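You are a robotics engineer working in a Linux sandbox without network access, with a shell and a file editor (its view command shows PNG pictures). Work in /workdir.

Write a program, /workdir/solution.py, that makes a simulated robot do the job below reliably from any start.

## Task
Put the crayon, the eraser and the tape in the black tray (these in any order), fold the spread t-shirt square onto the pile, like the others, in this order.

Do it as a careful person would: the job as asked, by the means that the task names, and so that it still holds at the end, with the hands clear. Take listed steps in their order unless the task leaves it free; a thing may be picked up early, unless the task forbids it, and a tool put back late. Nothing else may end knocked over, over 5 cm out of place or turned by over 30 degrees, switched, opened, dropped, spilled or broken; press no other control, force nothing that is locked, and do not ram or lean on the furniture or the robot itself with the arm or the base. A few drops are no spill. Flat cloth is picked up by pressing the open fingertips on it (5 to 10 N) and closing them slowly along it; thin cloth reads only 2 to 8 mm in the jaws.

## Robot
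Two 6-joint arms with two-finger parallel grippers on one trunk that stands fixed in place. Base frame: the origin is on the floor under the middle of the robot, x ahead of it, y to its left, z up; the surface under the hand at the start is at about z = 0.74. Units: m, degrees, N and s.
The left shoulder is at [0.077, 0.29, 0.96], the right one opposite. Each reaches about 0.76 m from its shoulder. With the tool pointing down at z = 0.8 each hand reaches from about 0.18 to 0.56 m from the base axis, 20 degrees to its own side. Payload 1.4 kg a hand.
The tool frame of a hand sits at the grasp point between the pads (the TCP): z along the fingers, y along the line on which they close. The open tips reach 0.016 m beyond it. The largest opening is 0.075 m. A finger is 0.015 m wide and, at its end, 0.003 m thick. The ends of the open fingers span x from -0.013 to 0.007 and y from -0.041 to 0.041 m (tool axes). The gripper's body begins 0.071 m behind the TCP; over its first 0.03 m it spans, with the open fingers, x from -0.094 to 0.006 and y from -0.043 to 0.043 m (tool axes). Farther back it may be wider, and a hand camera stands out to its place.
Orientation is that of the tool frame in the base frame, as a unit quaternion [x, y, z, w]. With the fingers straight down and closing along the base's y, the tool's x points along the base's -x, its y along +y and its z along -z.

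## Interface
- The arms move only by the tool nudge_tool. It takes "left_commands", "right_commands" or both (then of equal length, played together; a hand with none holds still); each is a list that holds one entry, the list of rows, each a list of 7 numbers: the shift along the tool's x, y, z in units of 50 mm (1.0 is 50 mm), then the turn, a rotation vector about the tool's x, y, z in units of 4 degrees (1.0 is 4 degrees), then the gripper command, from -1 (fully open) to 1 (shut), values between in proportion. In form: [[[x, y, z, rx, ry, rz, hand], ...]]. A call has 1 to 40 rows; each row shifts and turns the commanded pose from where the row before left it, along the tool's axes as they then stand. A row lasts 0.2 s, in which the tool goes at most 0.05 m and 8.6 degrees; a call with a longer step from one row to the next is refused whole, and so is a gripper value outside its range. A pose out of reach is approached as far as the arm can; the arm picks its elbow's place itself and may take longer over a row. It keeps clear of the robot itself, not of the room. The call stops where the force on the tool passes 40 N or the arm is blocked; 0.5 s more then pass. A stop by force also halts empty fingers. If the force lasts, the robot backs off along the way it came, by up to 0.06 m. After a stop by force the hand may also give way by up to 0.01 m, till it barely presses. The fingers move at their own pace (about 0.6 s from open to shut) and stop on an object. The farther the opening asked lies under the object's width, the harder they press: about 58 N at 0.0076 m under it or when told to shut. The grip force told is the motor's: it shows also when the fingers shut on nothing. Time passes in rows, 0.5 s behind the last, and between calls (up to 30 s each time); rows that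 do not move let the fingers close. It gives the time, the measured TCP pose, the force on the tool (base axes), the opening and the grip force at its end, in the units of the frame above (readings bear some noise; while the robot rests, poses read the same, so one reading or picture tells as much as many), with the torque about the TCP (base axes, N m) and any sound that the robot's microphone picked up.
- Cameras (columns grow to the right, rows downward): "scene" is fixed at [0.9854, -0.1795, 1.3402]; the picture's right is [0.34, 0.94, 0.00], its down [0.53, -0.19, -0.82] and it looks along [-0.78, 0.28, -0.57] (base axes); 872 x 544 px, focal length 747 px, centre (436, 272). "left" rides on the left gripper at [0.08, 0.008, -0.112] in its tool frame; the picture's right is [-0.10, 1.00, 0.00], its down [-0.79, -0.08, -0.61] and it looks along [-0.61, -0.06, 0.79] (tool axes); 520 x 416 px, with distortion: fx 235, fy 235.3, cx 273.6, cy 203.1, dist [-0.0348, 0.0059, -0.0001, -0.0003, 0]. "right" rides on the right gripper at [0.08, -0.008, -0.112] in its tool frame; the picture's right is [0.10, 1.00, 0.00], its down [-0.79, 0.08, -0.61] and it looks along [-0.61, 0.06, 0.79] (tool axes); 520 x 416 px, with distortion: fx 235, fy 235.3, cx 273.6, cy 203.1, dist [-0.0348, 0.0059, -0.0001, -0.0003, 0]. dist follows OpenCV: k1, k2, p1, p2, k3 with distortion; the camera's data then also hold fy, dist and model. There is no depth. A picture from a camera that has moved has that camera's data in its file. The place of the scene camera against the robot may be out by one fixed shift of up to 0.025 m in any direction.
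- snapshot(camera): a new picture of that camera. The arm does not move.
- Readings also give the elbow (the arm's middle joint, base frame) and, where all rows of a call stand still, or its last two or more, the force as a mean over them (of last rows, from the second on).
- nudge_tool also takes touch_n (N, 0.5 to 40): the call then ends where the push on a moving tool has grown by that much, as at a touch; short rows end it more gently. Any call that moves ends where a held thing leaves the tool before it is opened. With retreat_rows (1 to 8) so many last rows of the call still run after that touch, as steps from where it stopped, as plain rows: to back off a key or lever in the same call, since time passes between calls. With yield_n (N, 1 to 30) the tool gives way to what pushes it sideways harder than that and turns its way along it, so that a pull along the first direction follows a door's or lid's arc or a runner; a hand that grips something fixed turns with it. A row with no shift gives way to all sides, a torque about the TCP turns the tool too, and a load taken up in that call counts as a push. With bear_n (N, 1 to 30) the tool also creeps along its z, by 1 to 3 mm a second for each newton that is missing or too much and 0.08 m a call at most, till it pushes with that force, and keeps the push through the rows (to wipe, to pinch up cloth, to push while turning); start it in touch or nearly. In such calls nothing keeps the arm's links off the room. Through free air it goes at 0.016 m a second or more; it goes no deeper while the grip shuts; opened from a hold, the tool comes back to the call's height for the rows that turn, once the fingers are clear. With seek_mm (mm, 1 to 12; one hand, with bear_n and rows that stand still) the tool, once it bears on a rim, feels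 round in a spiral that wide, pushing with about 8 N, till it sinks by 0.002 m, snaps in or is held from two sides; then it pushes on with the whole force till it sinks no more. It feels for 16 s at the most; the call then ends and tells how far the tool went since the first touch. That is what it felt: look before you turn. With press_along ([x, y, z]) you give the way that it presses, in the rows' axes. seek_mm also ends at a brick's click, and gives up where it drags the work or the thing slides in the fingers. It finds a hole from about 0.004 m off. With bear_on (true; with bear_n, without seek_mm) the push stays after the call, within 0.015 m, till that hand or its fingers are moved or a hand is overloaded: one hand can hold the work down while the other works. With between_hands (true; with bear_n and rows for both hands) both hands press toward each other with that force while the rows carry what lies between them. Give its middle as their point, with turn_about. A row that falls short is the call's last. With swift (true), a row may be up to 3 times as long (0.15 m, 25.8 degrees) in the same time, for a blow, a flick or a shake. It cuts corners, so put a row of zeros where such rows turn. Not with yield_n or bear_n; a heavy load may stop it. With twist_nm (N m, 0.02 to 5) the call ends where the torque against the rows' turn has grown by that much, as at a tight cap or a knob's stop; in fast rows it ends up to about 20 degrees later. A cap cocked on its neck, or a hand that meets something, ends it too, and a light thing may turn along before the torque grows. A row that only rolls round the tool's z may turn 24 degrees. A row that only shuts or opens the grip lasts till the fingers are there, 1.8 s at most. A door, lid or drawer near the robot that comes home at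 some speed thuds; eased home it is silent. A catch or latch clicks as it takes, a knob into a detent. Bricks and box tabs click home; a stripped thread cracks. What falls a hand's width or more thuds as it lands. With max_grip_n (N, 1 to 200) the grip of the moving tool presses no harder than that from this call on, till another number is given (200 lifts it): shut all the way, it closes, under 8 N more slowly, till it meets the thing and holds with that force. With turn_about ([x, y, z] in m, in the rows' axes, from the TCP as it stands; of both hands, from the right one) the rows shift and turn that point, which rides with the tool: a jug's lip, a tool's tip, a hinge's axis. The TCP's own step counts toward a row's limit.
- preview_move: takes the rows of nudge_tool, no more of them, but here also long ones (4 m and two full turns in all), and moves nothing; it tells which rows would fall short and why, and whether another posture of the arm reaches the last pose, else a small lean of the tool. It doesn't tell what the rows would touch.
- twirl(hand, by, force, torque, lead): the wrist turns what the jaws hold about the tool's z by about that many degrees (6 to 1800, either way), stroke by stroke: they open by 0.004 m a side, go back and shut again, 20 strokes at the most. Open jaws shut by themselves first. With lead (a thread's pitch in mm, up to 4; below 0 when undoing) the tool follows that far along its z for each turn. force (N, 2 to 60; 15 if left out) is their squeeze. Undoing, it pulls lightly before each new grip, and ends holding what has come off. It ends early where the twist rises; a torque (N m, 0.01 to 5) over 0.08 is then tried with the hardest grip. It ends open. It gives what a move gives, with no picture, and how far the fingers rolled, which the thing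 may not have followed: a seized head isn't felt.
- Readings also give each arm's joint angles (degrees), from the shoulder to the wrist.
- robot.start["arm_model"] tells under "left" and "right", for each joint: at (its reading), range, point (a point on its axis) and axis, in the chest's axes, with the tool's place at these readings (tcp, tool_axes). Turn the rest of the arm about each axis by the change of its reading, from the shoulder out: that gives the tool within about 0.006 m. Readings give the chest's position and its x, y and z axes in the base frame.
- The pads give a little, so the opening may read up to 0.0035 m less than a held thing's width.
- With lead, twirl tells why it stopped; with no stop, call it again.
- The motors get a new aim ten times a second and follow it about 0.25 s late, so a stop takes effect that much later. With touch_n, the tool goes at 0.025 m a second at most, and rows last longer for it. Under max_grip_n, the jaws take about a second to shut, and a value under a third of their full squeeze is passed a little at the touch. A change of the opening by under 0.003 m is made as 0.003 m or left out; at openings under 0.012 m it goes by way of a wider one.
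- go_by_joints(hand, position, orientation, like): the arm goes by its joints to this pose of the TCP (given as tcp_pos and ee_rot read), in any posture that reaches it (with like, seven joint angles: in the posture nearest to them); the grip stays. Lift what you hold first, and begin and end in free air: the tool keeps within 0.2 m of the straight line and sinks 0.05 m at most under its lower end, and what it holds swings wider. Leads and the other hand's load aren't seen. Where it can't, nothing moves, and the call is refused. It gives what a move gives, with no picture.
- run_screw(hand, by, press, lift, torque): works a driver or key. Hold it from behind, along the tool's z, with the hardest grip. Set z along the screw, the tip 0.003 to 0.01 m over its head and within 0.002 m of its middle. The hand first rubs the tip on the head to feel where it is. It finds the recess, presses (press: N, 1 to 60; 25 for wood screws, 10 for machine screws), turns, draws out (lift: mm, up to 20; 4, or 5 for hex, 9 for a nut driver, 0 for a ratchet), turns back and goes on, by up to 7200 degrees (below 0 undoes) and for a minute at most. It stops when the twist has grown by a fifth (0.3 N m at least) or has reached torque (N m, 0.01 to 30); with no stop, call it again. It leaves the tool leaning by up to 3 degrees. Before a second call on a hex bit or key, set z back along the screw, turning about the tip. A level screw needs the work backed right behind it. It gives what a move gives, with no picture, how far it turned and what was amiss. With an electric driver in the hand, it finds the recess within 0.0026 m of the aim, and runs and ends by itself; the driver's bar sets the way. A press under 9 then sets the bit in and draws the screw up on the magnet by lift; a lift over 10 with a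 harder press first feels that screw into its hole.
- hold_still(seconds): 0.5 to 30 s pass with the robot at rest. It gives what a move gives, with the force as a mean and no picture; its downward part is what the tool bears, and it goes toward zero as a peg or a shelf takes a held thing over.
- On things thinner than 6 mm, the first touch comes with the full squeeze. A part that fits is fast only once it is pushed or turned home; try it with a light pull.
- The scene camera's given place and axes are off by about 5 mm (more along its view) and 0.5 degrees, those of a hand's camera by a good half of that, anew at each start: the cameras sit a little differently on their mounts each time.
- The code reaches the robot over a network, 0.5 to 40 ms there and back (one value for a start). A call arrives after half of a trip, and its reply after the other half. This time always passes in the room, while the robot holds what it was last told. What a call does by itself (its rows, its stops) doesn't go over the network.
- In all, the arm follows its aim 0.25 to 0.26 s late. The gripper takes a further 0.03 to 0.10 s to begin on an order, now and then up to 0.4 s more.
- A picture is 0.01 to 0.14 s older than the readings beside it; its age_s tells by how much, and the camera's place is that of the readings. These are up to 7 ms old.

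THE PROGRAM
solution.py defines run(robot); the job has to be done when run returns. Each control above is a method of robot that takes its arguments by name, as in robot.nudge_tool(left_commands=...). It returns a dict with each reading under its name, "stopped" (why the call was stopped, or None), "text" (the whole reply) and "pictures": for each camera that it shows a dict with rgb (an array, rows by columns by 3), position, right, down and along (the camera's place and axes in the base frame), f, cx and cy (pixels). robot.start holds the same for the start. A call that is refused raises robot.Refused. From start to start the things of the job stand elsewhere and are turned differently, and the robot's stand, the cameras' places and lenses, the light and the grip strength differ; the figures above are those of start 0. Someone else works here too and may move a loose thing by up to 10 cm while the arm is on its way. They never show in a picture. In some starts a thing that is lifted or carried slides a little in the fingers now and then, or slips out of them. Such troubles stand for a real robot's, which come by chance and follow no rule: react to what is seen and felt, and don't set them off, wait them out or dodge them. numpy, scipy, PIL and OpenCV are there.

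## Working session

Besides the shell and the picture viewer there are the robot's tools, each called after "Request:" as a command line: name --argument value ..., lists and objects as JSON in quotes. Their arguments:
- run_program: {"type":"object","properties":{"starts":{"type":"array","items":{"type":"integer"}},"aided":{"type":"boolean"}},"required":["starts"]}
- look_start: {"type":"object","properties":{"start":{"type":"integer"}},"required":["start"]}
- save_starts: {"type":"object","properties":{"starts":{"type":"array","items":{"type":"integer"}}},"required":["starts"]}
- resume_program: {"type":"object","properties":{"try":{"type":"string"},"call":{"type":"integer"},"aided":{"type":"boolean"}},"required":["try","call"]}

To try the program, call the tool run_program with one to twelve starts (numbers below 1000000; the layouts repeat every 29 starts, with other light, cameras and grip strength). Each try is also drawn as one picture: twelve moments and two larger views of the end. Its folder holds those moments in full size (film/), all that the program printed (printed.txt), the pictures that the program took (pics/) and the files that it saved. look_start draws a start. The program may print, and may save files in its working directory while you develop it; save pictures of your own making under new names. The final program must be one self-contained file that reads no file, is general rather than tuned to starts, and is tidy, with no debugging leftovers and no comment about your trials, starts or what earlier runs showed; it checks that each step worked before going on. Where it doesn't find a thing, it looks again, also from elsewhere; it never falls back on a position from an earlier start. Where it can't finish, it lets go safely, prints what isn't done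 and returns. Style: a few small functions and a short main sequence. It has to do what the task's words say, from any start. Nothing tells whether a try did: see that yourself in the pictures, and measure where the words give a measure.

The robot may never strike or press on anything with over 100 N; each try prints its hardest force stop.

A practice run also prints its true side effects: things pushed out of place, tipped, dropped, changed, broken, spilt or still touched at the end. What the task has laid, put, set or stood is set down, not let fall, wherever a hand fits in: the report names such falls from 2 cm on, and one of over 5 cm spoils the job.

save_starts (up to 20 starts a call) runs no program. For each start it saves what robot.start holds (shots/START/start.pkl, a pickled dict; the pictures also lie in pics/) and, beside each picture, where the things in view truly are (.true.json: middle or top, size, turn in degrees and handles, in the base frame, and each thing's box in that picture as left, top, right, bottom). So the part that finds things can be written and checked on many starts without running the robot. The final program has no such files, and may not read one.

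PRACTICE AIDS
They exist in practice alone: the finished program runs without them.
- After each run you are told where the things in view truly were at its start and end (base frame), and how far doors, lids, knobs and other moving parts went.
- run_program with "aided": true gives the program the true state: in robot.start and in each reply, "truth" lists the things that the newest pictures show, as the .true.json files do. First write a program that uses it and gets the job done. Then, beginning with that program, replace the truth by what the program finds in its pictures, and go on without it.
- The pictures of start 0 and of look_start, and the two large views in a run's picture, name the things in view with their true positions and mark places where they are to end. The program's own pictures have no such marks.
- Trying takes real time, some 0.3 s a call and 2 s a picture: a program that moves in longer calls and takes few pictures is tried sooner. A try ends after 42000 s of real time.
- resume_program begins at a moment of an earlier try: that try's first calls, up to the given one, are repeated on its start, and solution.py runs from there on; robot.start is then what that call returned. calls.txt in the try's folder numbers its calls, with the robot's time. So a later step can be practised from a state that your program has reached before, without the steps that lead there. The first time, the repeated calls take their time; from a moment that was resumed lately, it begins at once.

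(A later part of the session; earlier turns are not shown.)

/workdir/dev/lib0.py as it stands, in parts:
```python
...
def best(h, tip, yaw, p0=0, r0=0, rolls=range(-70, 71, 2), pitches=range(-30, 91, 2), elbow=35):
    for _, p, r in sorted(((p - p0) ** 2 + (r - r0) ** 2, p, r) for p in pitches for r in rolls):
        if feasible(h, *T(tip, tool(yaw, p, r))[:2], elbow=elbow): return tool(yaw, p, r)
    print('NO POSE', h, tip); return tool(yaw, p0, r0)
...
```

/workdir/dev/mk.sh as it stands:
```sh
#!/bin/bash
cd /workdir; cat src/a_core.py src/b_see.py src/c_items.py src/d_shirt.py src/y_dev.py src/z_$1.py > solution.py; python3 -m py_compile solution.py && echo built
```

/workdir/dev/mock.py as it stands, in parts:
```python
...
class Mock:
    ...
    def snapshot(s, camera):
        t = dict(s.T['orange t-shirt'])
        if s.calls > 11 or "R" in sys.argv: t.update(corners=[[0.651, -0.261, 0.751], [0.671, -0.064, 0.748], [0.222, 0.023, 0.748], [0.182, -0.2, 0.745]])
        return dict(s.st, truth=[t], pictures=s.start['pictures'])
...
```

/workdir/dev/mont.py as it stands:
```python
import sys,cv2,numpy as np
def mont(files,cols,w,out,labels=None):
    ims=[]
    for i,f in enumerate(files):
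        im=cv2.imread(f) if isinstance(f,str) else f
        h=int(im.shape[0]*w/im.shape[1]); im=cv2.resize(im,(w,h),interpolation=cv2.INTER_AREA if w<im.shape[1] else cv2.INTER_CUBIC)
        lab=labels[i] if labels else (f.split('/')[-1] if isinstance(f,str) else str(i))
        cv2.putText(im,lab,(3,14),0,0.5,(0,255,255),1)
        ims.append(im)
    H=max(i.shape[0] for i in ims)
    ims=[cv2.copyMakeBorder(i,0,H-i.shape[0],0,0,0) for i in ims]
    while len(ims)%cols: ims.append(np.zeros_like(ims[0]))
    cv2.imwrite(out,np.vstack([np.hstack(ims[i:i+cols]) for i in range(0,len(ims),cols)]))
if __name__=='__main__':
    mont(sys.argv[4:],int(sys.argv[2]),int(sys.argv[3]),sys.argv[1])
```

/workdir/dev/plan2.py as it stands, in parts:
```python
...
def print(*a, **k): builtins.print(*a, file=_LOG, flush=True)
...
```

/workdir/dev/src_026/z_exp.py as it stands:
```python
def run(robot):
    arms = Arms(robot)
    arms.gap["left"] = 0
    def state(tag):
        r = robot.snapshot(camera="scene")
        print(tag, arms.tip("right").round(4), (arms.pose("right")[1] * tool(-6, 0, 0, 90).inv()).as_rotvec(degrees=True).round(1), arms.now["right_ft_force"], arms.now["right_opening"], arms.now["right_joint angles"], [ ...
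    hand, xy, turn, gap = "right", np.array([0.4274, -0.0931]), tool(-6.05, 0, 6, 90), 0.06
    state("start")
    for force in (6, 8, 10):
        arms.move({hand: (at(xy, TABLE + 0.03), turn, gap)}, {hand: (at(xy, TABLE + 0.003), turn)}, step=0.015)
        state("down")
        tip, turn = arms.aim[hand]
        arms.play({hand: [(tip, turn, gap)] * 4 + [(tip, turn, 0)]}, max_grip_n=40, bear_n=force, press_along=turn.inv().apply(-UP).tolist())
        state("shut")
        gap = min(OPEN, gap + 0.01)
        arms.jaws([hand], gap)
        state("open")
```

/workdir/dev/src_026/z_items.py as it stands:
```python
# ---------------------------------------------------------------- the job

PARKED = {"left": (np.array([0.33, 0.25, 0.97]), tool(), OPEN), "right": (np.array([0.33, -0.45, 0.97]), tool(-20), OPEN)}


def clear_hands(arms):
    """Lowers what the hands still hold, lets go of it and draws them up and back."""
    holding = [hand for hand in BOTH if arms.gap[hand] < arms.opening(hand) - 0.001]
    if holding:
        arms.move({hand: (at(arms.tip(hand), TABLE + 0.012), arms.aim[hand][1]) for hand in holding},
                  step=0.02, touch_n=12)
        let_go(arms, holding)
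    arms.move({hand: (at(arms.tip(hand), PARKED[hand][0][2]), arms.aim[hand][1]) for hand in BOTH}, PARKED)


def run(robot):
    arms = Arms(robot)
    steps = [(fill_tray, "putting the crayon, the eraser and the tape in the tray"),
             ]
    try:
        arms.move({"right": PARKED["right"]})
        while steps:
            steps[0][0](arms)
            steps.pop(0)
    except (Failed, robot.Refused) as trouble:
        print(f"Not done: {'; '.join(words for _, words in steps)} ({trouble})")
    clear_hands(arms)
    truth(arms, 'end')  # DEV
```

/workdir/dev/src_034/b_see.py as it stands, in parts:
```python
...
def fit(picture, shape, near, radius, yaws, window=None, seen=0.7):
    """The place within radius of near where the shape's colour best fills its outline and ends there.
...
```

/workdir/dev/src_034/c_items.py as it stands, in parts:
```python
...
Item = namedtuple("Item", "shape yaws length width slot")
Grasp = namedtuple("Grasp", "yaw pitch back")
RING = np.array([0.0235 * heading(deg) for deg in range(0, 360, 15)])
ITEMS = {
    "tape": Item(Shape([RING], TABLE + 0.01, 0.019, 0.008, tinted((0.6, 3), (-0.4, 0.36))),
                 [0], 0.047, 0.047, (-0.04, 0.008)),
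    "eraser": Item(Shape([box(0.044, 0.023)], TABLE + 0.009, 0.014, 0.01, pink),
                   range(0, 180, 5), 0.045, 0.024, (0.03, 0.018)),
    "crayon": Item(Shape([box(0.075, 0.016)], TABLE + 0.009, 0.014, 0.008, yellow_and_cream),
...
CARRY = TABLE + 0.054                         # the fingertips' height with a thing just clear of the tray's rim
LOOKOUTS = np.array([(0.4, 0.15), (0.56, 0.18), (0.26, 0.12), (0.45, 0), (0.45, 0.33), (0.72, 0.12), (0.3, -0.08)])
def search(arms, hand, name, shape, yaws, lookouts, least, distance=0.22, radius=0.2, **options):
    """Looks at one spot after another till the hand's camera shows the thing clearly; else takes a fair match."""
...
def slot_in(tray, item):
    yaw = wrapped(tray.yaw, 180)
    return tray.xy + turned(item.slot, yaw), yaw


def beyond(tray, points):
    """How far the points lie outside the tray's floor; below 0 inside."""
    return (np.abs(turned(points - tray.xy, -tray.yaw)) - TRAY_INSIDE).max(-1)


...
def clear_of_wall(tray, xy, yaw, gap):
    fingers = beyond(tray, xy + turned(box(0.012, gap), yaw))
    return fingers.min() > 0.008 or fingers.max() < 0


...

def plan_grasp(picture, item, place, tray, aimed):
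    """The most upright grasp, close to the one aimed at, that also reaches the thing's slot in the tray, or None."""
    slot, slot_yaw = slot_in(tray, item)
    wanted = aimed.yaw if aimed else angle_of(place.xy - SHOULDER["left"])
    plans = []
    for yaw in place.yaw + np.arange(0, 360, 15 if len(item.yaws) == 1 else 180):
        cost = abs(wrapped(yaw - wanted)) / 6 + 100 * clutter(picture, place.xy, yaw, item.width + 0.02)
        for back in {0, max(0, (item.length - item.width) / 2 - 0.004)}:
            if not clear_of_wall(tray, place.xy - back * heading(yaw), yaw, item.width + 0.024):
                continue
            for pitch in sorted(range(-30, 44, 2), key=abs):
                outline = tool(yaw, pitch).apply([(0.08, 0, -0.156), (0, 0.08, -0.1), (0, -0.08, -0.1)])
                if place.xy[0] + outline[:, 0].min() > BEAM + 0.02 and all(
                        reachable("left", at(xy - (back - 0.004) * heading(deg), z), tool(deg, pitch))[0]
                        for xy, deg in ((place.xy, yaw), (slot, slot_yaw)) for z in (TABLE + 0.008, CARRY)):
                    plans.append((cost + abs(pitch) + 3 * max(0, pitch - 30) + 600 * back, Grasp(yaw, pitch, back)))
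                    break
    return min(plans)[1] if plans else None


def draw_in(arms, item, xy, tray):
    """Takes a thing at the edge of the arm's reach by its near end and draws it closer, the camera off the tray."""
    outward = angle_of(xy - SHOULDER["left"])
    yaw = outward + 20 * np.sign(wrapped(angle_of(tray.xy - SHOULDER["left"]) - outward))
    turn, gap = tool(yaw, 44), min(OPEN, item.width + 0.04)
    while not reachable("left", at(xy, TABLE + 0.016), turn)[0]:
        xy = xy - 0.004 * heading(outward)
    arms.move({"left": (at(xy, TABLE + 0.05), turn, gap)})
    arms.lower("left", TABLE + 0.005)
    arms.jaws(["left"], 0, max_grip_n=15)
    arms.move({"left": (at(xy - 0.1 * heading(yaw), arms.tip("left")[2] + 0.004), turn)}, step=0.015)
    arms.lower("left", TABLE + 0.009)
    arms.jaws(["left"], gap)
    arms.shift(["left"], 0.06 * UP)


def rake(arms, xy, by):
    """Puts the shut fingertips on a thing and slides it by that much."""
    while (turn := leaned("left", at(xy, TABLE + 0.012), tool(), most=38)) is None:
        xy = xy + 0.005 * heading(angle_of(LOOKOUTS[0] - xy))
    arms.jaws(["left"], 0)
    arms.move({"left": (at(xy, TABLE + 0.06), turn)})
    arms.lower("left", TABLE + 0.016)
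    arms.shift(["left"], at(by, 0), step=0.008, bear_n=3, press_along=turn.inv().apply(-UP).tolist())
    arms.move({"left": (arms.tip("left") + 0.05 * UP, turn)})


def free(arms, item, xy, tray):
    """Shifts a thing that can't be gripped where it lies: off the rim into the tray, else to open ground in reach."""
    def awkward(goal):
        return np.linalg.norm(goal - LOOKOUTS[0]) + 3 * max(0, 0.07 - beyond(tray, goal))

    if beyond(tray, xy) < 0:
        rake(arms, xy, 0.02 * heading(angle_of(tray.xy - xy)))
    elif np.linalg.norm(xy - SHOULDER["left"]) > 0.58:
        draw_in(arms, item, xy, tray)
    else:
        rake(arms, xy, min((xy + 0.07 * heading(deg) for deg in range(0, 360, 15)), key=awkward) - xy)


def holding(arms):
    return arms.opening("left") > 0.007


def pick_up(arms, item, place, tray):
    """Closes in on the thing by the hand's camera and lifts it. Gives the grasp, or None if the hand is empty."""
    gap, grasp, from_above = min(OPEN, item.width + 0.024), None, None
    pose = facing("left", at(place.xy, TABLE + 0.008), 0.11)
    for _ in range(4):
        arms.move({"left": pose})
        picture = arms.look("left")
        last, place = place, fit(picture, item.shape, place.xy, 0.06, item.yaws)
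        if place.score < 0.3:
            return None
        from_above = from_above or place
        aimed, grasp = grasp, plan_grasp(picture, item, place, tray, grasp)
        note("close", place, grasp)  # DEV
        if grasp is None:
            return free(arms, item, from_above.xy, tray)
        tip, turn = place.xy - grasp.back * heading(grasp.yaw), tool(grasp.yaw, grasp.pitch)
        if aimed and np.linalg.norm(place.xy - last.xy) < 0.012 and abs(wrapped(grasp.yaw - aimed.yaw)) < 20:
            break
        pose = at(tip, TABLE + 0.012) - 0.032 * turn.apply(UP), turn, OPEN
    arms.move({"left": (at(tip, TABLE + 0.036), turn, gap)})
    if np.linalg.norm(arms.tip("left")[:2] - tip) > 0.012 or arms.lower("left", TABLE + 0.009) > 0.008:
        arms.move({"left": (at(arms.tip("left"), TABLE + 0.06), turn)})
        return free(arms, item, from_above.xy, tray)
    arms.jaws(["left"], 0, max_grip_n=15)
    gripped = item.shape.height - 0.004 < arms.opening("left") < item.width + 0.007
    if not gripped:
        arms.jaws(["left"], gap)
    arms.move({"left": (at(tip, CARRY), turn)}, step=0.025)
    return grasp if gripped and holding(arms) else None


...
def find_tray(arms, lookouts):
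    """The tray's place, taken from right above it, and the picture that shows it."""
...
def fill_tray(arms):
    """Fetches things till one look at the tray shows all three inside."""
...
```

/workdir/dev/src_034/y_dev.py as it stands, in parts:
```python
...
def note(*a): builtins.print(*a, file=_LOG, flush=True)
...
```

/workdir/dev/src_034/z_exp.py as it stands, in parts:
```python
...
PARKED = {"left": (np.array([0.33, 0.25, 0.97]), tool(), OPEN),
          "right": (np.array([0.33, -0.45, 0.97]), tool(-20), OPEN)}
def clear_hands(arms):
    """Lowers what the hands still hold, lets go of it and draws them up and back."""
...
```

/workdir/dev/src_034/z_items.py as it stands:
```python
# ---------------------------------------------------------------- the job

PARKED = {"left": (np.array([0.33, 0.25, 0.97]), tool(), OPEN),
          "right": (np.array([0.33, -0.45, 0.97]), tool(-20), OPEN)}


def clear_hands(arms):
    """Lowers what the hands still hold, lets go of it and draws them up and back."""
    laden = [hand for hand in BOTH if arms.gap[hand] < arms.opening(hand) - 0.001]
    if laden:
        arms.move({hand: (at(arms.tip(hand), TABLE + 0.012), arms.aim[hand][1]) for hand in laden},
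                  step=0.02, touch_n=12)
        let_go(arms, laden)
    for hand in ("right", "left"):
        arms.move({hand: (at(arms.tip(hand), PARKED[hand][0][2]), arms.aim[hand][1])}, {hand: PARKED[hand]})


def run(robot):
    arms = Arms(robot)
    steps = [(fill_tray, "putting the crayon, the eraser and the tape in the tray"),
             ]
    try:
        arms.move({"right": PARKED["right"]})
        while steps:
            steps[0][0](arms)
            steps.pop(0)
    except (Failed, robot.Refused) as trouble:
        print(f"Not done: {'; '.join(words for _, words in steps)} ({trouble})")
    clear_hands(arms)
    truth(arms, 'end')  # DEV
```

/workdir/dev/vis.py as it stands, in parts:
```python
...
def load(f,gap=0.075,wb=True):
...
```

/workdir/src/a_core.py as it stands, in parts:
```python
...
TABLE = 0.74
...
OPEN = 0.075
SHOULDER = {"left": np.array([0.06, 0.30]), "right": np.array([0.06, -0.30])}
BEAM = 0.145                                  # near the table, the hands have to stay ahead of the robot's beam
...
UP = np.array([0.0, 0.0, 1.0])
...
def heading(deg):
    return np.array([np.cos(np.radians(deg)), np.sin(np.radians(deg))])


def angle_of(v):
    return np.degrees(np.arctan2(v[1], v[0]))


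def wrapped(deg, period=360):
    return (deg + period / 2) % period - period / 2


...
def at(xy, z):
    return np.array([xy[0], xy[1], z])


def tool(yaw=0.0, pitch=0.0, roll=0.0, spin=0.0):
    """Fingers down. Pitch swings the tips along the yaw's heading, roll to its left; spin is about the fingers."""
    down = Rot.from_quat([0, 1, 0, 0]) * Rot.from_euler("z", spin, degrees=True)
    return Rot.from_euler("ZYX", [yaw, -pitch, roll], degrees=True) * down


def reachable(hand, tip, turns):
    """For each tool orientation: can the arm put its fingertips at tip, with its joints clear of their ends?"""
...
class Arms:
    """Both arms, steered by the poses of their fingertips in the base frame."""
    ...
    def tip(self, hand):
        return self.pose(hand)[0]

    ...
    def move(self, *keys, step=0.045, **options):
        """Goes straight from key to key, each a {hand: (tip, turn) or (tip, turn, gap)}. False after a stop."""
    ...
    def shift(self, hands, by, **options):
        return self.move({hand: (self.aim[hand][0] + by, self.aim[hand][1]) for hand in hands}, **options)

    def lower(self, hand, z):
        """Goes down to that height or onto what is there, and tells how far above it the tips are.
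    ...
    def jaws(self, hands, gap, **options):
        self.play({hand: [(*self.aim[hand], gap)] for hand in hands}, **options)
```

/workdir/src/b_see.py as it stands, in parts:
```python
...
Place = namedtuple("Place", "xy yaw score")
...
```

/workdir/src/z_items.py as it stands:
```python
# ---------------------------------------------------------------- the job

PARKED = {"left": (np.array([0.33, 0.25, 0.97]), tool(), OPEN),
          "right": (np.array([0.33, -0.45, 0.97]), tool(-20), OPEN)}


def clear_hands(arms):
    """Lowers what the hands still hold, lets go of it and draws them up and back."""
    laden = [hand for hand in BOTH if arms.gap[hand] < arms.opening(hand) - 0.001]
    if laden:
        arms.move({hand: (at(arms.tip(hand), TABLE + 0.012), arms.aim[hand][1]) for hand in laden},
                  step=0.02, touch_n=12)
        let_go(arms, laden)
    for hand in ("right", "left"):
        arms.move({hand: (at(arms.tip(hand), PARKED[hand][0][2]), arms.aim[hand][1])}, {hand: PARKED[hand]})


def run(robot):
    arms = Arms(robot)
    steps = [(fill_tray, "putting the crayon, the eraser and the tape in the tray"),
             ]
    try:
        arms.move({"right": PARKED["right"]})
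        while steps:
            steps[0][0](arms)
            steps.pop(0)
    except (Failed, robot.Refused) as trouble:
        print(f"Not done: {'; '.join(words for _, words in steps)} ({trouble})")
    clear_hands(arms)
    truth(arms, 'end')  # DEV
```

View /workdir/dev/m1.png

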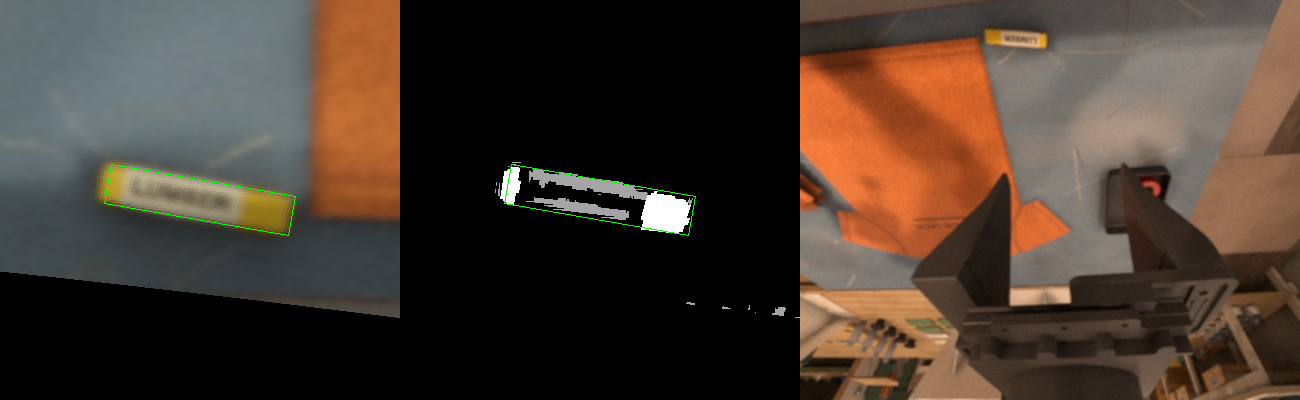

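```bash
cd /workdir && cat > dev/t42.py <<'E'
exec(open('/workdir/dev/vis.py').read())
from multiprocessing import Pool
cv2.setNumThreads(1)
def truthof(n):
    T={}
    for f in glob.glob(f'shots/{n%29}/pics/*.true.json'):
        j=json.load(open(f)); j=j['things'] if isinstance(j,dict) else j
        for t in j: T[t['name']]=np.array((t.get('centre') or t.get('top') or [0,0])[:2])
    return T
def job(d):
    n=int(d.split('start')[1]); T=truthof(n); out=[]
    for f in sorted(glob.glob(d+'/pics/*_left.png'))[:3]:
        for wb in (0,1):
            pic=load(f,wb=bool(wb)); c=(pic['position']+ (TABLE-pic['position'][2])/pic['along'][2]*pic['along'])[:2]-[.1,0]
            for k,it in ITEMS.items():
                p=fit(pic,it.shape,T[k],.03,it.yaws[::2],seen=.85)
                q=fit(pic,it.shape,c,.2,it.yaws[::3],seen=.85)
                out.append((n,f,wb,k,p.score,q.score if np.linalg.norm(q.xy-T[k])>.05 else 0,*q.xy))
    return out
ds=sorted(glob.glob('runs/034_*')+glob.glob('runs/026_*')+glob.glob('runs/025_*')+glob.glob('runs/024_*'))
with Pool(os.cpu_count()) as P: R=sum(P.map(job,ds),[])
import pickle; pickle.dump(R,open('dev/t42.pkl','wb'))
for k in ITEMS:
    a=np.array([r[4] for r in R if r[3]==k and r[2]==0]); b=np.array([r[4] for r in R if r[3]==k and r[2]==1]); v=np.maximum(a,b)>.25
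    print(k,'n',v.sum(),'raw',np.percentile(a[v],[0,2,5,25,50]).round(2),'wb',np.percentile(b[v],[0,2,5,25,50]).round(2))
    for wb in (0,1): print('  false',wb,[(r[0],round(r[5],2),round(r[6],2),round(r[7],2)) for r in sorted((r for r in R if r[3]==k and r[2]==wb),key=lambda r:-r[5])[:6]])
E
nproc; time python3 dev/t42.py
```

```text
2
tape n 101 raw [0.22 0.29 0.35 0.68 0.76] wb [0.26 0.32 0.36 0.68 0.77]
  false 0 [(133, np.float64(0.12), np.float64(0.38), np.float64(0.03)), (142, np.float64(0.0), np.float64(0.7), np.float64(0.16)), (140, np.float64(0.0), np.float64(0.69), np.float64(0.16)), (132, np.float64(0.0), np.float64(0.71), np.float64(0.08)), (151, np.float64(0.0), np.float64(0.71), np.float64(0.16)), (116, 0, np.float64(0.41), np.float64(0.06))]
  false 1 [(133, np.float64(0.12), np.float64(0.38), np.float64(0.04)), (162, np.float64(0.12), np.float64(0.38), np.float64(0.03)), (142, np.float64(0.0), np.float64(0.7), np.float64(0.16)), (132, np.float64(0.0), np.float64(0.71), np.float64(0.08)), (145, np.float64(0.0), np.float64(0.39), np.float64(0.14)), (116, 0, np.float64(0.41), np.float64(0.06))]
eraser n 96 raw [0.27 0.42 0.44 0.81 0.87] wb [0.29 0.41 0.46 0.82 0.87]
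  false 0 [(175, np.float64(0.11), np.float64(0.48), np.float64(0.23)), (162, np.float64(0.0), np.float64(0.7), np.float64(0.16)), (116, 0, np.float64(0.33), np.float64(0.06)), (116, 0, np.float64(0.33), np.float64(0.06)), (116, 0, np.float64(0.63), np.float64(0.16)), (117, 0, np.float64(0.32), np.float64(0.22))]
  false 1 [(116, 0, np.float64(0.33), np.float64(0.06)), (116, 0, np.float64(0.33), np.float64(0.06)), (116, 0, np.float64(0.63), np.float64(0.16)), (117, 0, np.float64(0.32), np.float64(0.22)), (117, 0, np.float64(0.33), np.float64(0.22)), (117, 0, np.float64(0.55), np.float64(0.21))]
crayon n 74 raw [0.27 0.33 0.39 0.55 0.57] wb [0.28 0.33 0.41 0.56 0.59]
  false 0 [(167, np.float64(0.4), np.float64(0.41), np.float64(0.4)), (134, np.float64(0.34), np.float64(0.23), np.float64(0.08)), (133, np.float64(0.32), np.float64(0.89), np.float64(0.05)), (160, np.float64(0.27), np.float64(0.89), np.float64(0.05)), (144, np.float64(0.25), np.float64(0.94), np.float64(0.04)), (135, np.float64(0.25), np.float64(0.86), np.float64(0.05))]
  false 1 [(133, np.float64(0.32), np.float64(0.89), np.float64(0.05)), (134, np.float64(0.27), np.float64(0.22), np.float64(0.09)), (160, np.float64(0.27), np.float64(0.89), np.float64(0.05)), (144, np.float64(0.25), np.float64(0.94), np.float64(0.04)), (135, np.float64(0.25), np.float64(0.86), np.float64(0.05)), (164, np.float64(0.24), np.float64(0.88), np.float64(0.05))]
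real	0m20.804s
user	0m40.502s
sys	0m0.461s
```

```bash
cd /workdir && python3 - <<'E'
p='src/c_items.py'; s=open(p).read()
s=s.replace('''Grasp = namedtuple("Grasp", "yaw pitch back")''','''Grasp = namedtuple("Grasp", "yaw pitch back width direct")''')
a=s.index('def plan_grasp'); b=s.index('def rake')
s=s[:a]+'''def plan_grasp(picture, item, place, tray, aimed):
    """The most upright grasp close to the one aimed at, or None. A direct one, which reaches the tray too, is best."""
    def reaches(xy, deg):
        return all(reachable("left", at(xy - (back - 0.004) * heading(deg), z), tool(deg, pitch))[0]
                   for z in (TABLE + 0.008, CARRY))

    wanted = aimed.yaw if aimed else angle_of(place.xy - SHOULDER["left"])
    plans = []
    for turn in range(0, 360, 15 if len(item.yaws) == 1 else 90):
        yaw, width = place.yaw + turn, item.length if turn % 180 else item.width
        cost = abs(wrapped(yaw - wanted)) / 6 + 100 * clutter(picture, place.xy, yaw, width + 0.02)
        for back in {0, max(0, (item.length - width) / 2 - 0.004)}:
            if width + 0.024 > OPEN or not clear_of_wall(tray, place.xy - back * heading(yaw), yaw, width + 0.024):
                continue
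            for pitch in range(-30, 44, 2):
                outline = tool(yaw, pitch).apply([(0.08, 0, -0.156), (0, 0.08, -0.1), (0, -0.08, -0.1)])
                if place.xy[0] + outline[:, 0].min() > BEAM + 0.02 and reaches(place.xy, yaw):
                    direct = width == item.width and reaches(*slot_in(tray, item))
                    plans.append((not direct, cost + abs(pitch) + 3 * max(0, pitch - 30) + 600 * back,
                                  Grasp(yaw, pitch, back, width, direct)))
    return min(plans)[-1] if plans else None


def way_out(picture, xy, tray):
    """A short shift onto bare table, away from the tray and towards the middle of the arm's reach."""
    def awkward(by):
        return (np.linalg.norm(xy + by - LOOKOUTS[0]) + 3 * max(0, 0.07 - beyond(tray, xy + by))
                + 0.2 * clutter(picture, xy + by, angle_of(by), 0.02))

    return min((0.07 * heading(deg) for deg in range(0, 360, 15)), key=awkward)


def drag(arms, by, gap):
    """Shifts what the jaws hold just above the table and lets go of it there."""
    arms.move({"left": (arms.tip("left") + at(by, 0.004), arms.aim["left"][1])}, step=0.015)
    arms.lower("left", TABLE + 0.009)
    arms.jaws(["left"], gap)
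    arms.shift(["left"], 0.06 * UP)


def draw_in(arms, item, xy, tray):
    """Takes a thing at the edge of the arm's reach by its near end and draws it closer, the camera off the tray."""
    outward = angle_of(xy - SHOULDER["left"])
    yaw = outward + 20 * np.sign(wrapped(angle_of(tray.xy - SHOULDER["left"]) - outward))
    turn, gap = tool(yaw, 44), min(OPEN, item.width + 0.04)
    while not reachable("left", at(xy, TABLE + 0.016), turn)[0]:
        xy = xy - 0.004 * heading(outward)
    arms.move({"left": (at(xy, TABLE + 0.05), turn, gap)})
    arms.lower("left", TABLE + 0.005)
    arms.jaws(["left"], 0, max_grip_n=15)
    drag(arms, -0.1 * heading(yaw), gap)


'''+s[b:]
a=s.index('def free'); b=s.index('def holding')
s=s[:a]+'''def free(arms, picture, item, xy, tray):
    """Shifts a thing that can't be gripped where it lies: off the rim into the tray, else to open ground in reach."""
    if beyond(tray, xy) < 0:
        rake(arms, xy, 0.02 * heading(angle_of(tray.xy - xy)))
    elif np.linalg.norm(xy - SHOULDER["left"]) > 0.58:
        draw_in(arms, item, xy, tray)
    else:
        rake(arms, xy, way_out(picture, xy, tray))


'''+s[b:]
s=s.replace('''    gap, grasp, from_above = min(OPEN, item.width + 0.024), None, None
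''','''    grasp = from_above = None
''')
s=s.replace("free(arms, item, from_above.xy, tray)","free(arms, picture, item, from_above.xy, tray)")
s=s.replace('''    arms.move({"left": (at(tip, TABLE + 0.036), turn, gap)})''','''    gap = grasp.width + 0.024
    arms.move({"left": (at(tip, TABLE + 0.036), turn, gap)})''')
s=s.replace('''< item.width + 0.007
''','''< grasp.width + 0.007
    if gripped and not grasp.direct:
        return drag(arms, way_out(picture, place.xy, tray), gap)
''')
open(p,'w').write(s)
E
sed -n '/^def pick_up/,/^def set_down/p' src/c_items.py
cat > dev/t43.py <<'E'
exec(open('/workdir/dev/vis.py').read())
import time
clutter=lambda *a:0
old={}; exec(open('dev/src_034/a_core.py').read()+open('dev/src_034/b_see.py').read()+open('dev/src_034/c_items.py').read(),old); old['clutter']=clutter
for n in range(29):
    T={}
    for f in glob.glob(f'shots/{n}/pics/*.true.json'):
        j=json.load(open(f)); j=j['things'] if isinstance(j,dict) else j
        for t in j: T[t['name']]=t
    g=lambda t:np.array((t.get('centre') or t.get('top'))[:2])
    tray=Place(g(T['black tray']),T['black tray']['yaw']+90,1)
    for k,it in ITEMS.items():
        p=Place(g(T[k]),T[k]['yaw'],1); t0=time.time(); a=plan_grasp(None,it,p,tray,None); t=time.time()-t0; b=old['plan_grasp'](None,it,p,tray,None)
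        if a is None or b is None or a[:3]!=tuple(b) or n==0: print(n,k,p.xy,p.yaw,a,b,round(t,2))
E
python3 dev/t43.py
```

```text
def pick_up(arms, item, place, tray):
    """Closes in on the thing by the hand's camera and lifts it. Gives the grasp, or None if the hand is empty."""
    grasp = from_above = None
    pose = facing("left", at(place.xy, TABLE + 0.008), 0.11)
    for _ in range(4):
        arms.move({"left": pose})
        picture = arms.look("left")
        last, place = place, fit(picture, item.shape, place.xy, 0.06, item.yaws)
        if place.score < 0.3:
            return None
        from_above = from_above or place
        aimed, grasp = grasp, plan_grasp(picture, item, place, tray, grasp)
        note("close", place, grasp)  # DEV
        if grasp is None:
            return free(arms, picture, item, from_above.xy, tray)
        tip, turn = place.xy - grasp.back * heading(grasp.yaw), tool(grasp.yaw, grasp.pitch)
        if aimed and np.linalg.norm(place.xy - last.xy) < 0.012 and abs(wrapped(grasp.yaw - aimed.yaw)) < 20:
            break
        pose = at(tip, TABLE + 0.012) - 0.032 * turn.apply(UP), turn, OPEN
    gap = grasp.width + 0.024
    arms.move({"left": (at(tip, TABLE + 0.036), turn, gap)})
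    if np.linalg.norm(arms.tip("left")[:2] - tip) > 0.012 or arms.lower("left", TABLE + 0.009) > 0.008:
        arms.move({"left": (at(arms.tip("left"), TABLE + 0.06), turn)})
        return free(arms, picture, item, from_above.xy, tray)
    arms.jaws(["left"], 0, max_grip_n=15)
    gripped = item.shape.height - 0.004 < arms.opening("left") < grasp.width + 0.007
    if gripped and not grasp.direct:
        return drag(arms, way_out(picture, place.xy, tray), gap)
    if not gripped:
        arms.jaws(["left"], gap)
    arms.move({"left": (at(tip, CARRY), turn)}, step=0.025)
    return grasp if gripped and holding(arms) else None


def set_down(arms, item, tray, grasp):
0 tape [0.437 0.051] -114.0 Grasp(yaw=-39.0, pitch=0, back=0, width=0.047, direct=True) Grasp(yaw=np.float64(-39.0), pitch=0, back=0) 0.34
0 eraser [0.325 0.063] -96.0 Grasp(yaw=-96.0, pitch=6, back=0, width=0.024, direct=True) Grasp(yaw=np.float64(-96.0), pitch=6, back=0) 0.07
0 crayon [0.361 0.169] -68.0 Grasp(yaw=-68.0, pitch=6, back=0, width=0.016, direct=True) Grasp(yaw=np.float64(-68.0), pitch=6, back=0) 0.06
1 crayon [0.198 0.061] -98.0 None None 0.0
3 eraser [0.284 0.27 ] -165.0 Grasp(yaw=15.0, pitch=0, back=0, width=0.024, direct=False) None 0.05
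```

```bash
cd /workdir && python3 - <<'E'
s=open('src/z_items.py').read()
s+='''

_run = run
def run(robot):
    arms = Arms(robot)
    arms.move({"right": PARKED["right"]})
    tray, _ = find_tray(arms, LOOKOUTS)
    if np.linalg.norm(tray.xy - (0.6, 0.2)) < 9 and robot.start.get("truth"):
        for name, y in (("eraser", 0.17), ("tape", 0.3)):
            item = ITEMS[name]
            g = None
            while not g:
                g = pick_up(arms, item, search(arms, "left", name, item.shape, item.yaws, LOOKOUTS, 0.4, seen=0.85), tray)
            arms.move({"left": (at((0.31, y), CARRY), tool(-90, g.pitch))}, step=0.03)
            arms.lower("left", TABLE + 0.009); arms.jaws(["left"], 0.07); arms.shift(["left"], 0.05 * UP)
            c = np.array([0.31, y]) + g.back * heading(-90)
            arms.move({"left": (at(c, CARRY), tool(0, -16), OPEN)})
            arms.lower("left", TABLE + 0.009); arms.jaws(["left"], 0, max_grip_n=15)
            drag(arms, np.array([-0.105, 0]), OPEN)
    note("=========== begin", [(t['name'], t.get('centre'), t.get('yaw')) for t in robot.snapshot(camera="scene").get("truth", [])])
    try:
        fill_tray(arms)
    except Failed as e:
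        print("failed", e)
    clear_hands(arms)
'''
open('src/z_exp.py','w').write(s)
E
dev/mk.sh exp
```

```text
built
```

Request:
run_program --starts '[175,177]'

```text
start 175: the program ran to its end; ended at 140 s after 133 calls; force stops 0; side effects: none; picture: runs/035_start175/film.png
truly, at the start (base frame, m): crayon middle [0.198, 0.061, 0.748], turned -98.0 degrees; black tray top [0.484, 0.238, 0.744], turned -89.0 degrees; eraser middle [0.331, 0.209, 0.748], turned 115.0 degrees; tape middle [0.434, 0.126, 0.749], turned -74.0 degrees; orange t-shirt middle [0.454, -0.17, 0.742], its own corners (two of the hem, then the upper outer ends) [[0.194, 0.012, 0.742], [0.194, -0.352, 0.743], [0.581, -0.445, 0.743], [0.581, 0.104, 0.743]], the middle of its top edge [0.678, -0.17, 0.742], 100% lying open; tray middle [0.484, 0.238, 0.754], turned -89.0 degrees
truly, at the end (base frame, m): crayon middle [0.51, 0.214, 0.752], turned 2.0 degrees; black tray top [0.484, 0.238, 0.744], turned -89.0 degrees; eraser middle [0.519, 0.256, 0.752], turned -178.0 degrees; tape middle [0.446, 0.252, 0.753], turned -41.0 degrees; orange t-shirt middle [0.454, -0.17, 0.742], its own corners (two of the hem, then the upper outer ends) [[0.194, 0.012, 0.742], [0.194, -0.352, 0.743], [0.581, -0.445, 0.743], [0.581, 0.104, 0.743]], the middle of its top edge [0.678, -0.17, 0.742], 100% lying open; folded orange t-shirt middle [0.332, -0.486, 0.771], turned -89.0 degrees; folded orange t-shirt middle [0.329, -0.483, 0.75], turned -91.0 degrees; tray middle [0.484, 0.238, 0.754], turned -89.0 degrees

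start 177: the program ran to its end; ended at 167 s after 160 calls; force stops 0; side effects: none; picture: runs/035_start177/film.png
truly, at the start (base frame, m): crayon middle [0.444, 0.253, 0.748], turned -62.0 degrees; black tray top [0.601, 0.337, 0.744], turned -87.0 degrees; eraser middle [0.284, 0.27, 0.748], turned -165.0 degrees; tape middle [0.521, 0.226, 0.749], turned -116.0 degrees; orange t-shirt middle [0.504, -0.07, 0.742], its own corners (two of the hem, then the upper outer ends) [[0.244, 0.112, 0.742], [0.244, -0.252, 0.743], [0.631, -0.345, 0.743], [0.631, 0.204, 0.743]], the middle of its top edge [0.728, -0.07, 0.742], 100% lying open; tray middle [0.601, 0.337, 0.754], turned -87.0 degrees; folded orange t-shirt middle [0.382, -0.386, 0.771], turned -89.0 degrees; folded orange t-shirt middle [0.379, -0.383, 0.75], turned -91.0 degrees
truly, at the end (base frame, m): crayon middle [0.642, 0.321, 0.752], turned 5.0 degrees; black tray top [0.607, 0.338, 0.744], turned -87.0 degrees; eraser middle [0.648, 0.358, 0.752], turned -174.0 degrees; tape middle [0.57, 0.342, 0.753], turned -104.0 degrees; orange t-shirt middle [0.504, -0.07, 0.742], its own corners (two of the hem, then the upper outer ends) [[0.244, 0.112, 0.742], [0.244, -0.252, 0.743], [0.631, -0.345, 0.743], [0.631, 0.204, 0.743]], the middle of its top edge [0.728, -0.07, 0.742], 100% lying open; folded orange t-shirt middle [0.382, -0.386, 0.771], turned -89.0 degrees; folded orange t-shirt middle [0.379, -0.383, 0.75], turned -91.0 degrees; tray middle [0.607, 0.338, 0.754], turned -87.0 degrees
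```

Request:
run_program --starts '[1,3]' --aided true

```text
start 1: the program ran to its end; ended at 253 s after 233 calls; force stops 0; side effects: none; picture: runs/036_start1/film.png
truly, at the start (base frame, m): crayon middle [0.198, 0.061, 0.748], turned -98.0 degrees; black tray top [0.484, 0.238, 0.744], turned -89.0 degrees; eraser middle [0.331, 0.209, 0.748], turned 115.0 degrees; tape middle [0.434, 0.126, 0.749], turned -74.0 degrees; orange t-shirt middle [0.454, -0.17, 0.742], its own corners (two of the hem, then the upper outer ends) [[0.194, 0.012, 0.742], [0.194, -0.352, 0.743], [0.581, -0.445, 0.743], [0.581, 0.104, 0.743]], the middle of its top edge [0.678, -0.17, 0.742], 100% lying open; tray middle [0.484, 0.238, 0.754], turned -89.0 degrees
truly, at the end (base frame, m): crayon middle [0.509, 0.218, 0.752], turned 0.0 degrees; black tray top [0.482, 0.242, 0.744], turned -90.0 degrees; eraser middle [0.514, 0.254, 0.752], turned -177.0 degrees; tape middle [0.437, 0.252, 0.753], turned -116.0 degrees; orange t-shirt middle [0.454, -0.17, 0.742], its own corners (two of the hem, then the upper outer ends) [[0.194, 0.012, 0.742], [0.194, -0.352, 0.743], [0.581, -0.445, 0.743], [0.581, 0.104, 0.743]], the middle of its top edge [0.678, -0.17, 0.742], 100% lying open; folded orange t-shirt middle [0.332, -0.486, 0.771], turned -89.0 degrees; folded orange t-shirt middle [0.329, -0.483, 0.75], turned -91.0 degrees; tray middle [0.482, 0.242, 0.754], turned -90.0 degrees

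start 3: the program ran to its end; ended at 134 s after 120 calls; force stops 0; side effects: crew tape on the floor; crew tape was dropped, not set down; picture: runs/036_start3/film.png
truly, at the start (base frame, m): crayon middle [0.444, 0.253, 0.748], turned -62.0 degrees; black tray top [0.601, 0.337, 0.744], turned -87.0 degrees; eraser middle [0.284, 0.27, 0.748], turned -165.0 degrees; tape middle [0.521, 0.226, 0.749], turned -116.0 degrees; orange t-shirt middle [0.504, -0.07, 0.742], its own corners (two of the hem, then the upper outer ends) [[0.244, 0.112, 0.742], [0.244, -0.252, 0.743], [0.631, -0.345, 0.743], [0.631, 0.204, 0.743]], the middle of its top edge [0.728, -0.07, 0.742], 100% lying open; folded orange t-shirt middle [0.382, -0.386, 0.771], turned -89.0 degrees; folded orange t-shirt middle [0.379, -0.383, 0.75], turned -91.0 degrees; tray middle [0.601, 0.337, 0.754], turned -87.0 degrees
truly, at the end (base frame, m): crayon middle [0.444, 0.253, 0.748], turned -62.0 degrees; black tray top [0.601, 0.337, 0.744], turned -87.0 degrees; eraser middle [0.205, 0.176, 0.748], turned 91.0 degrees; tape middle [-0.632, 0.297, 0.009], turned 10.0 degrees; orange t-shirt middle [0.504, -0.07, 0.742], its own corners (two of the hem, then the upper outer ends) [[0.244, 0.112, 0.742], [0.244, -0.252, 0.743], [0.631, -0.345, 0.743], [0.631, 0.204, 0.743]], the middle of its top edge [0.728, -0.07, 0.742], 100% lying open; folded orange t-shirt middle [0.382, -0.386, 0.771], turned -89.0 degrees; folded orange t-shirt middle [0.379, -0.383, 0.75], turned -91.0 degrees; tray middle [0.601, 0.337, 0.754], turned -87.0 degrees
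failed the tape was not found
```

```bash
cd /workdir && cat dev/lg.sh; grep -n "begin" runs/036_start*/log.txt | cut -c1-600; dev/lg.sh 036 3 75 112 200 | cut -c1-210
```

```text
#!/bin/bash
# lg.sh run start from_t to_t
awk -v a=$3 -v b=$4 '{ if (match($0,/^ t=[0-9.]+/)) t=substr($0,4,RLENGTH-3)+0; if (t>=a && t<=b) print }' /workdir/runs/$1_start$2/log.txt | sed "s/Place(xy=array//g; s/score=//g; s/yaw=//g; s/max_grip_n,bear_n,press_along/B/; s/ w=[0-9]*//; s/'own_corners.*'neck'/neck/; s/'name': //; s/  */ /g" | sed -E 's/([0-9]\.[0-9]{4})[0-9]+/\1/g' | cut -c1-${5:-200}
runs/036_start1/log.txt:49:=========== begin [('crayon', [0.198, 0.061, 0.748], -98.0), ('black tray', None, -89.0), ('eraser', [0.205, 0.17, 0.748], 92.0), ('tape', [0.207, 0.298, 0.749], -134.0), ('orange t-shirt', [0.454, -0.17, 0.742], None), ('folded orange t-shirt', [0.332, -0.486, 0.771], -89.0), ('folded orange t-shirt', [0.329, -0.483, 0.75], -91.0), ('tray', [0.484, 0.238, 0.754], -89.0)]
runs/036_start3/log.txt:71:=========== begin [('crayon', [0.444, 0.253, 0.748], -62.0), ('black tray', None, -87.0), ('eraser', [0.205, 0.176, 0.748], 91.0), ('tape', [-0.632, 0.297, 0.009], 10.0), ('orange t-shirt', [0.504, -0.07, 0.742], None), ('folded orange t-shirt', [0.382, -0.386, 0.771], -89.0), ('folded orange t-shirt', [0.379, -0.383, 0.75], -91.0), ('tray', [0.601, 0.337, 0.754], -87.0)]
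 t=75.8 l n=2 tip=[0.5145 0.2272 0.7815] err=[-2.1 3.7 -2.1] F=[2.8, 0.3, -0.6] op=0.075 gf=0.1 
close ([0.524, 0.222]), 0.0, 0.8889) Grasp(345.0, pitch=10, back=0, width=0.047, direct=True)
 t=78.3 l n=1 tip=[0.5221 0.2251 0.776 ] err=[-1.9 3.1 -0. ] F=[-4.4, -0.2, 0.1] op=0.072 gf=0.1 
 t=79.9 l n=3 tip=[0.523 0.2248 0.7507] err=[-1. 2.8 1.7] F=[0.6, 0.1, 1.3] op=0.072 gf=0.0 touch_n
 t=82.5 l n=1 tip=[0.5235 0.2239 0.7486] err=[-0.5 1.9 -0.4] F=[-1.3, 0.2, 1.0] op=0.0453 gf=16.5 max_grip_n
 t=83.4 l n=2 tip=[0.5224 0.2246 0.7902] err=[-1.6 2.6 -3.8] F=[0.0, -0.1, -2.2] op=0.0453 gf=15.8 
 t=85.9 l n=10 tip=[0.3083 0.3004 0.7931] err=[-1.7 0.4 -0.9] F=[2.8, -1.3, -1.1] op=0.0453 gf=15.8 
 t=88.2 l n=5 tip=[0.3075 0.3007 0.7487] err=[-2.5 0.7 -0.3] F=[0.9, -0.2, 2.0] op=0.0453 gf=15.6 touch_n
 t=89.1 l n=1 tip=[0.3067 0.3007 0.7476] err=[-3.3 0.7 -1.4] F=[-2.1, -0.1, 1.0] op=0.0702 gf=0.2 
 t=90.0 l n=2 tip=[0.308 0.3002 0.7968] err=[-2. 0.2 -2.2] F=[-0.2, 0.3, -1.2] op=0.0702 gf=0.1 
 t=92.9 l n=12 tip=[0.3083 0.2991 0.7933] err=[-1.7 -0.9 -0.7] F=[-4.2, 0.1, 0.3] op=0.0731 gf=0.0 
 t=95.2 l n=5 tip=[0.3071 0.2997 0.7492] err=[-2.9 -0.3 0.2] F=[-1.2, -0.4, 0.9] op=0.0731 gf=0.1 touch_n
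 t=97.8 l n=1 tip=[0.3078 0.3002 0.7483] err=[-2.2 0.2 -0.7] F=[0.5, -0.8, 0.4] op=0.0451 gf=10.1 max_grip_n
 t=99.9 l n=8 tip=[0.2007 0.2994 0.752 ] err=[-2.1 -0.8 -0.3] F=[0.9, 0.0, -3.1] op=0.0451 gf=9.9 
 t=100.6 l n=1 tip=[0.2011 0.2993 0.7495] err=[-1.8 -0.9 0.5] F=[0.4, 0.0, 0.5] op=0.0451 gf=9.8 touch_n
 t=101.5 l n=1 tip=[0.2007 0.2993 0.7492] err=[-2.1 -0.9 0.2] F=[-0.5, -0.9, 0.8] op=0.075 gf=0.1 
 NOTE heard: thud
 t=102.4 l n=2 tip=[0.2002 0.2991 0.8074] err=[-2.7 -1. -1.6] F=[-0.2, 0.3, -1.1] op=0.075 gf=0.0 
=========== begin [('crayon', [0.444, 0.253, 0.748], -62.0), ('black tray', None, -87.0), ('eraser', [0.205, 0.176, 0.748], 91.0), ('tape', [-0.632, 0.297, 0.009], 10.0), ('orange t-shirt', [0.504, -0
 t=104.3 l n=7 tip=[0.3984 0.1491 0.9596] err=[-1.6 -0.9 -0.4] F=[-4.9, 2.6, -2.1] op=0.075 gf=0.1 
search tray [0.4 0.15] ([0.502, 0.348]), 52.0, 0.2329)
 t=107.0 l n=3 tip=[0.5018 0.1814 0.9512] err=[-1.2 1.4 -1.3] F=[5.0, -2.0, 2.0] op=0.075 gf=0.0 
search tray [0.56 0.18] ([0.61 , 0.332]), 4.0, 0.7867)
 t=109.8 l n=4 tip=[0.5477 0.3321 0.9296] err=[-0.6 2.2 -0.6] F=[4.6, 0.6, 0.9] op=0.075 gf=0.1 
over tray ([0.608, 0.334]), 0.0, 0.8432)
in tray {'tape': ([0.608, 0.334]), 0, 0), 'eraser': ([0.608, 0.334]), 0, 0), 'crayon': ([0.54 , 0.352]), 95.0, 0.0438)} ['tape', 'eraser', 'crayon']
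```

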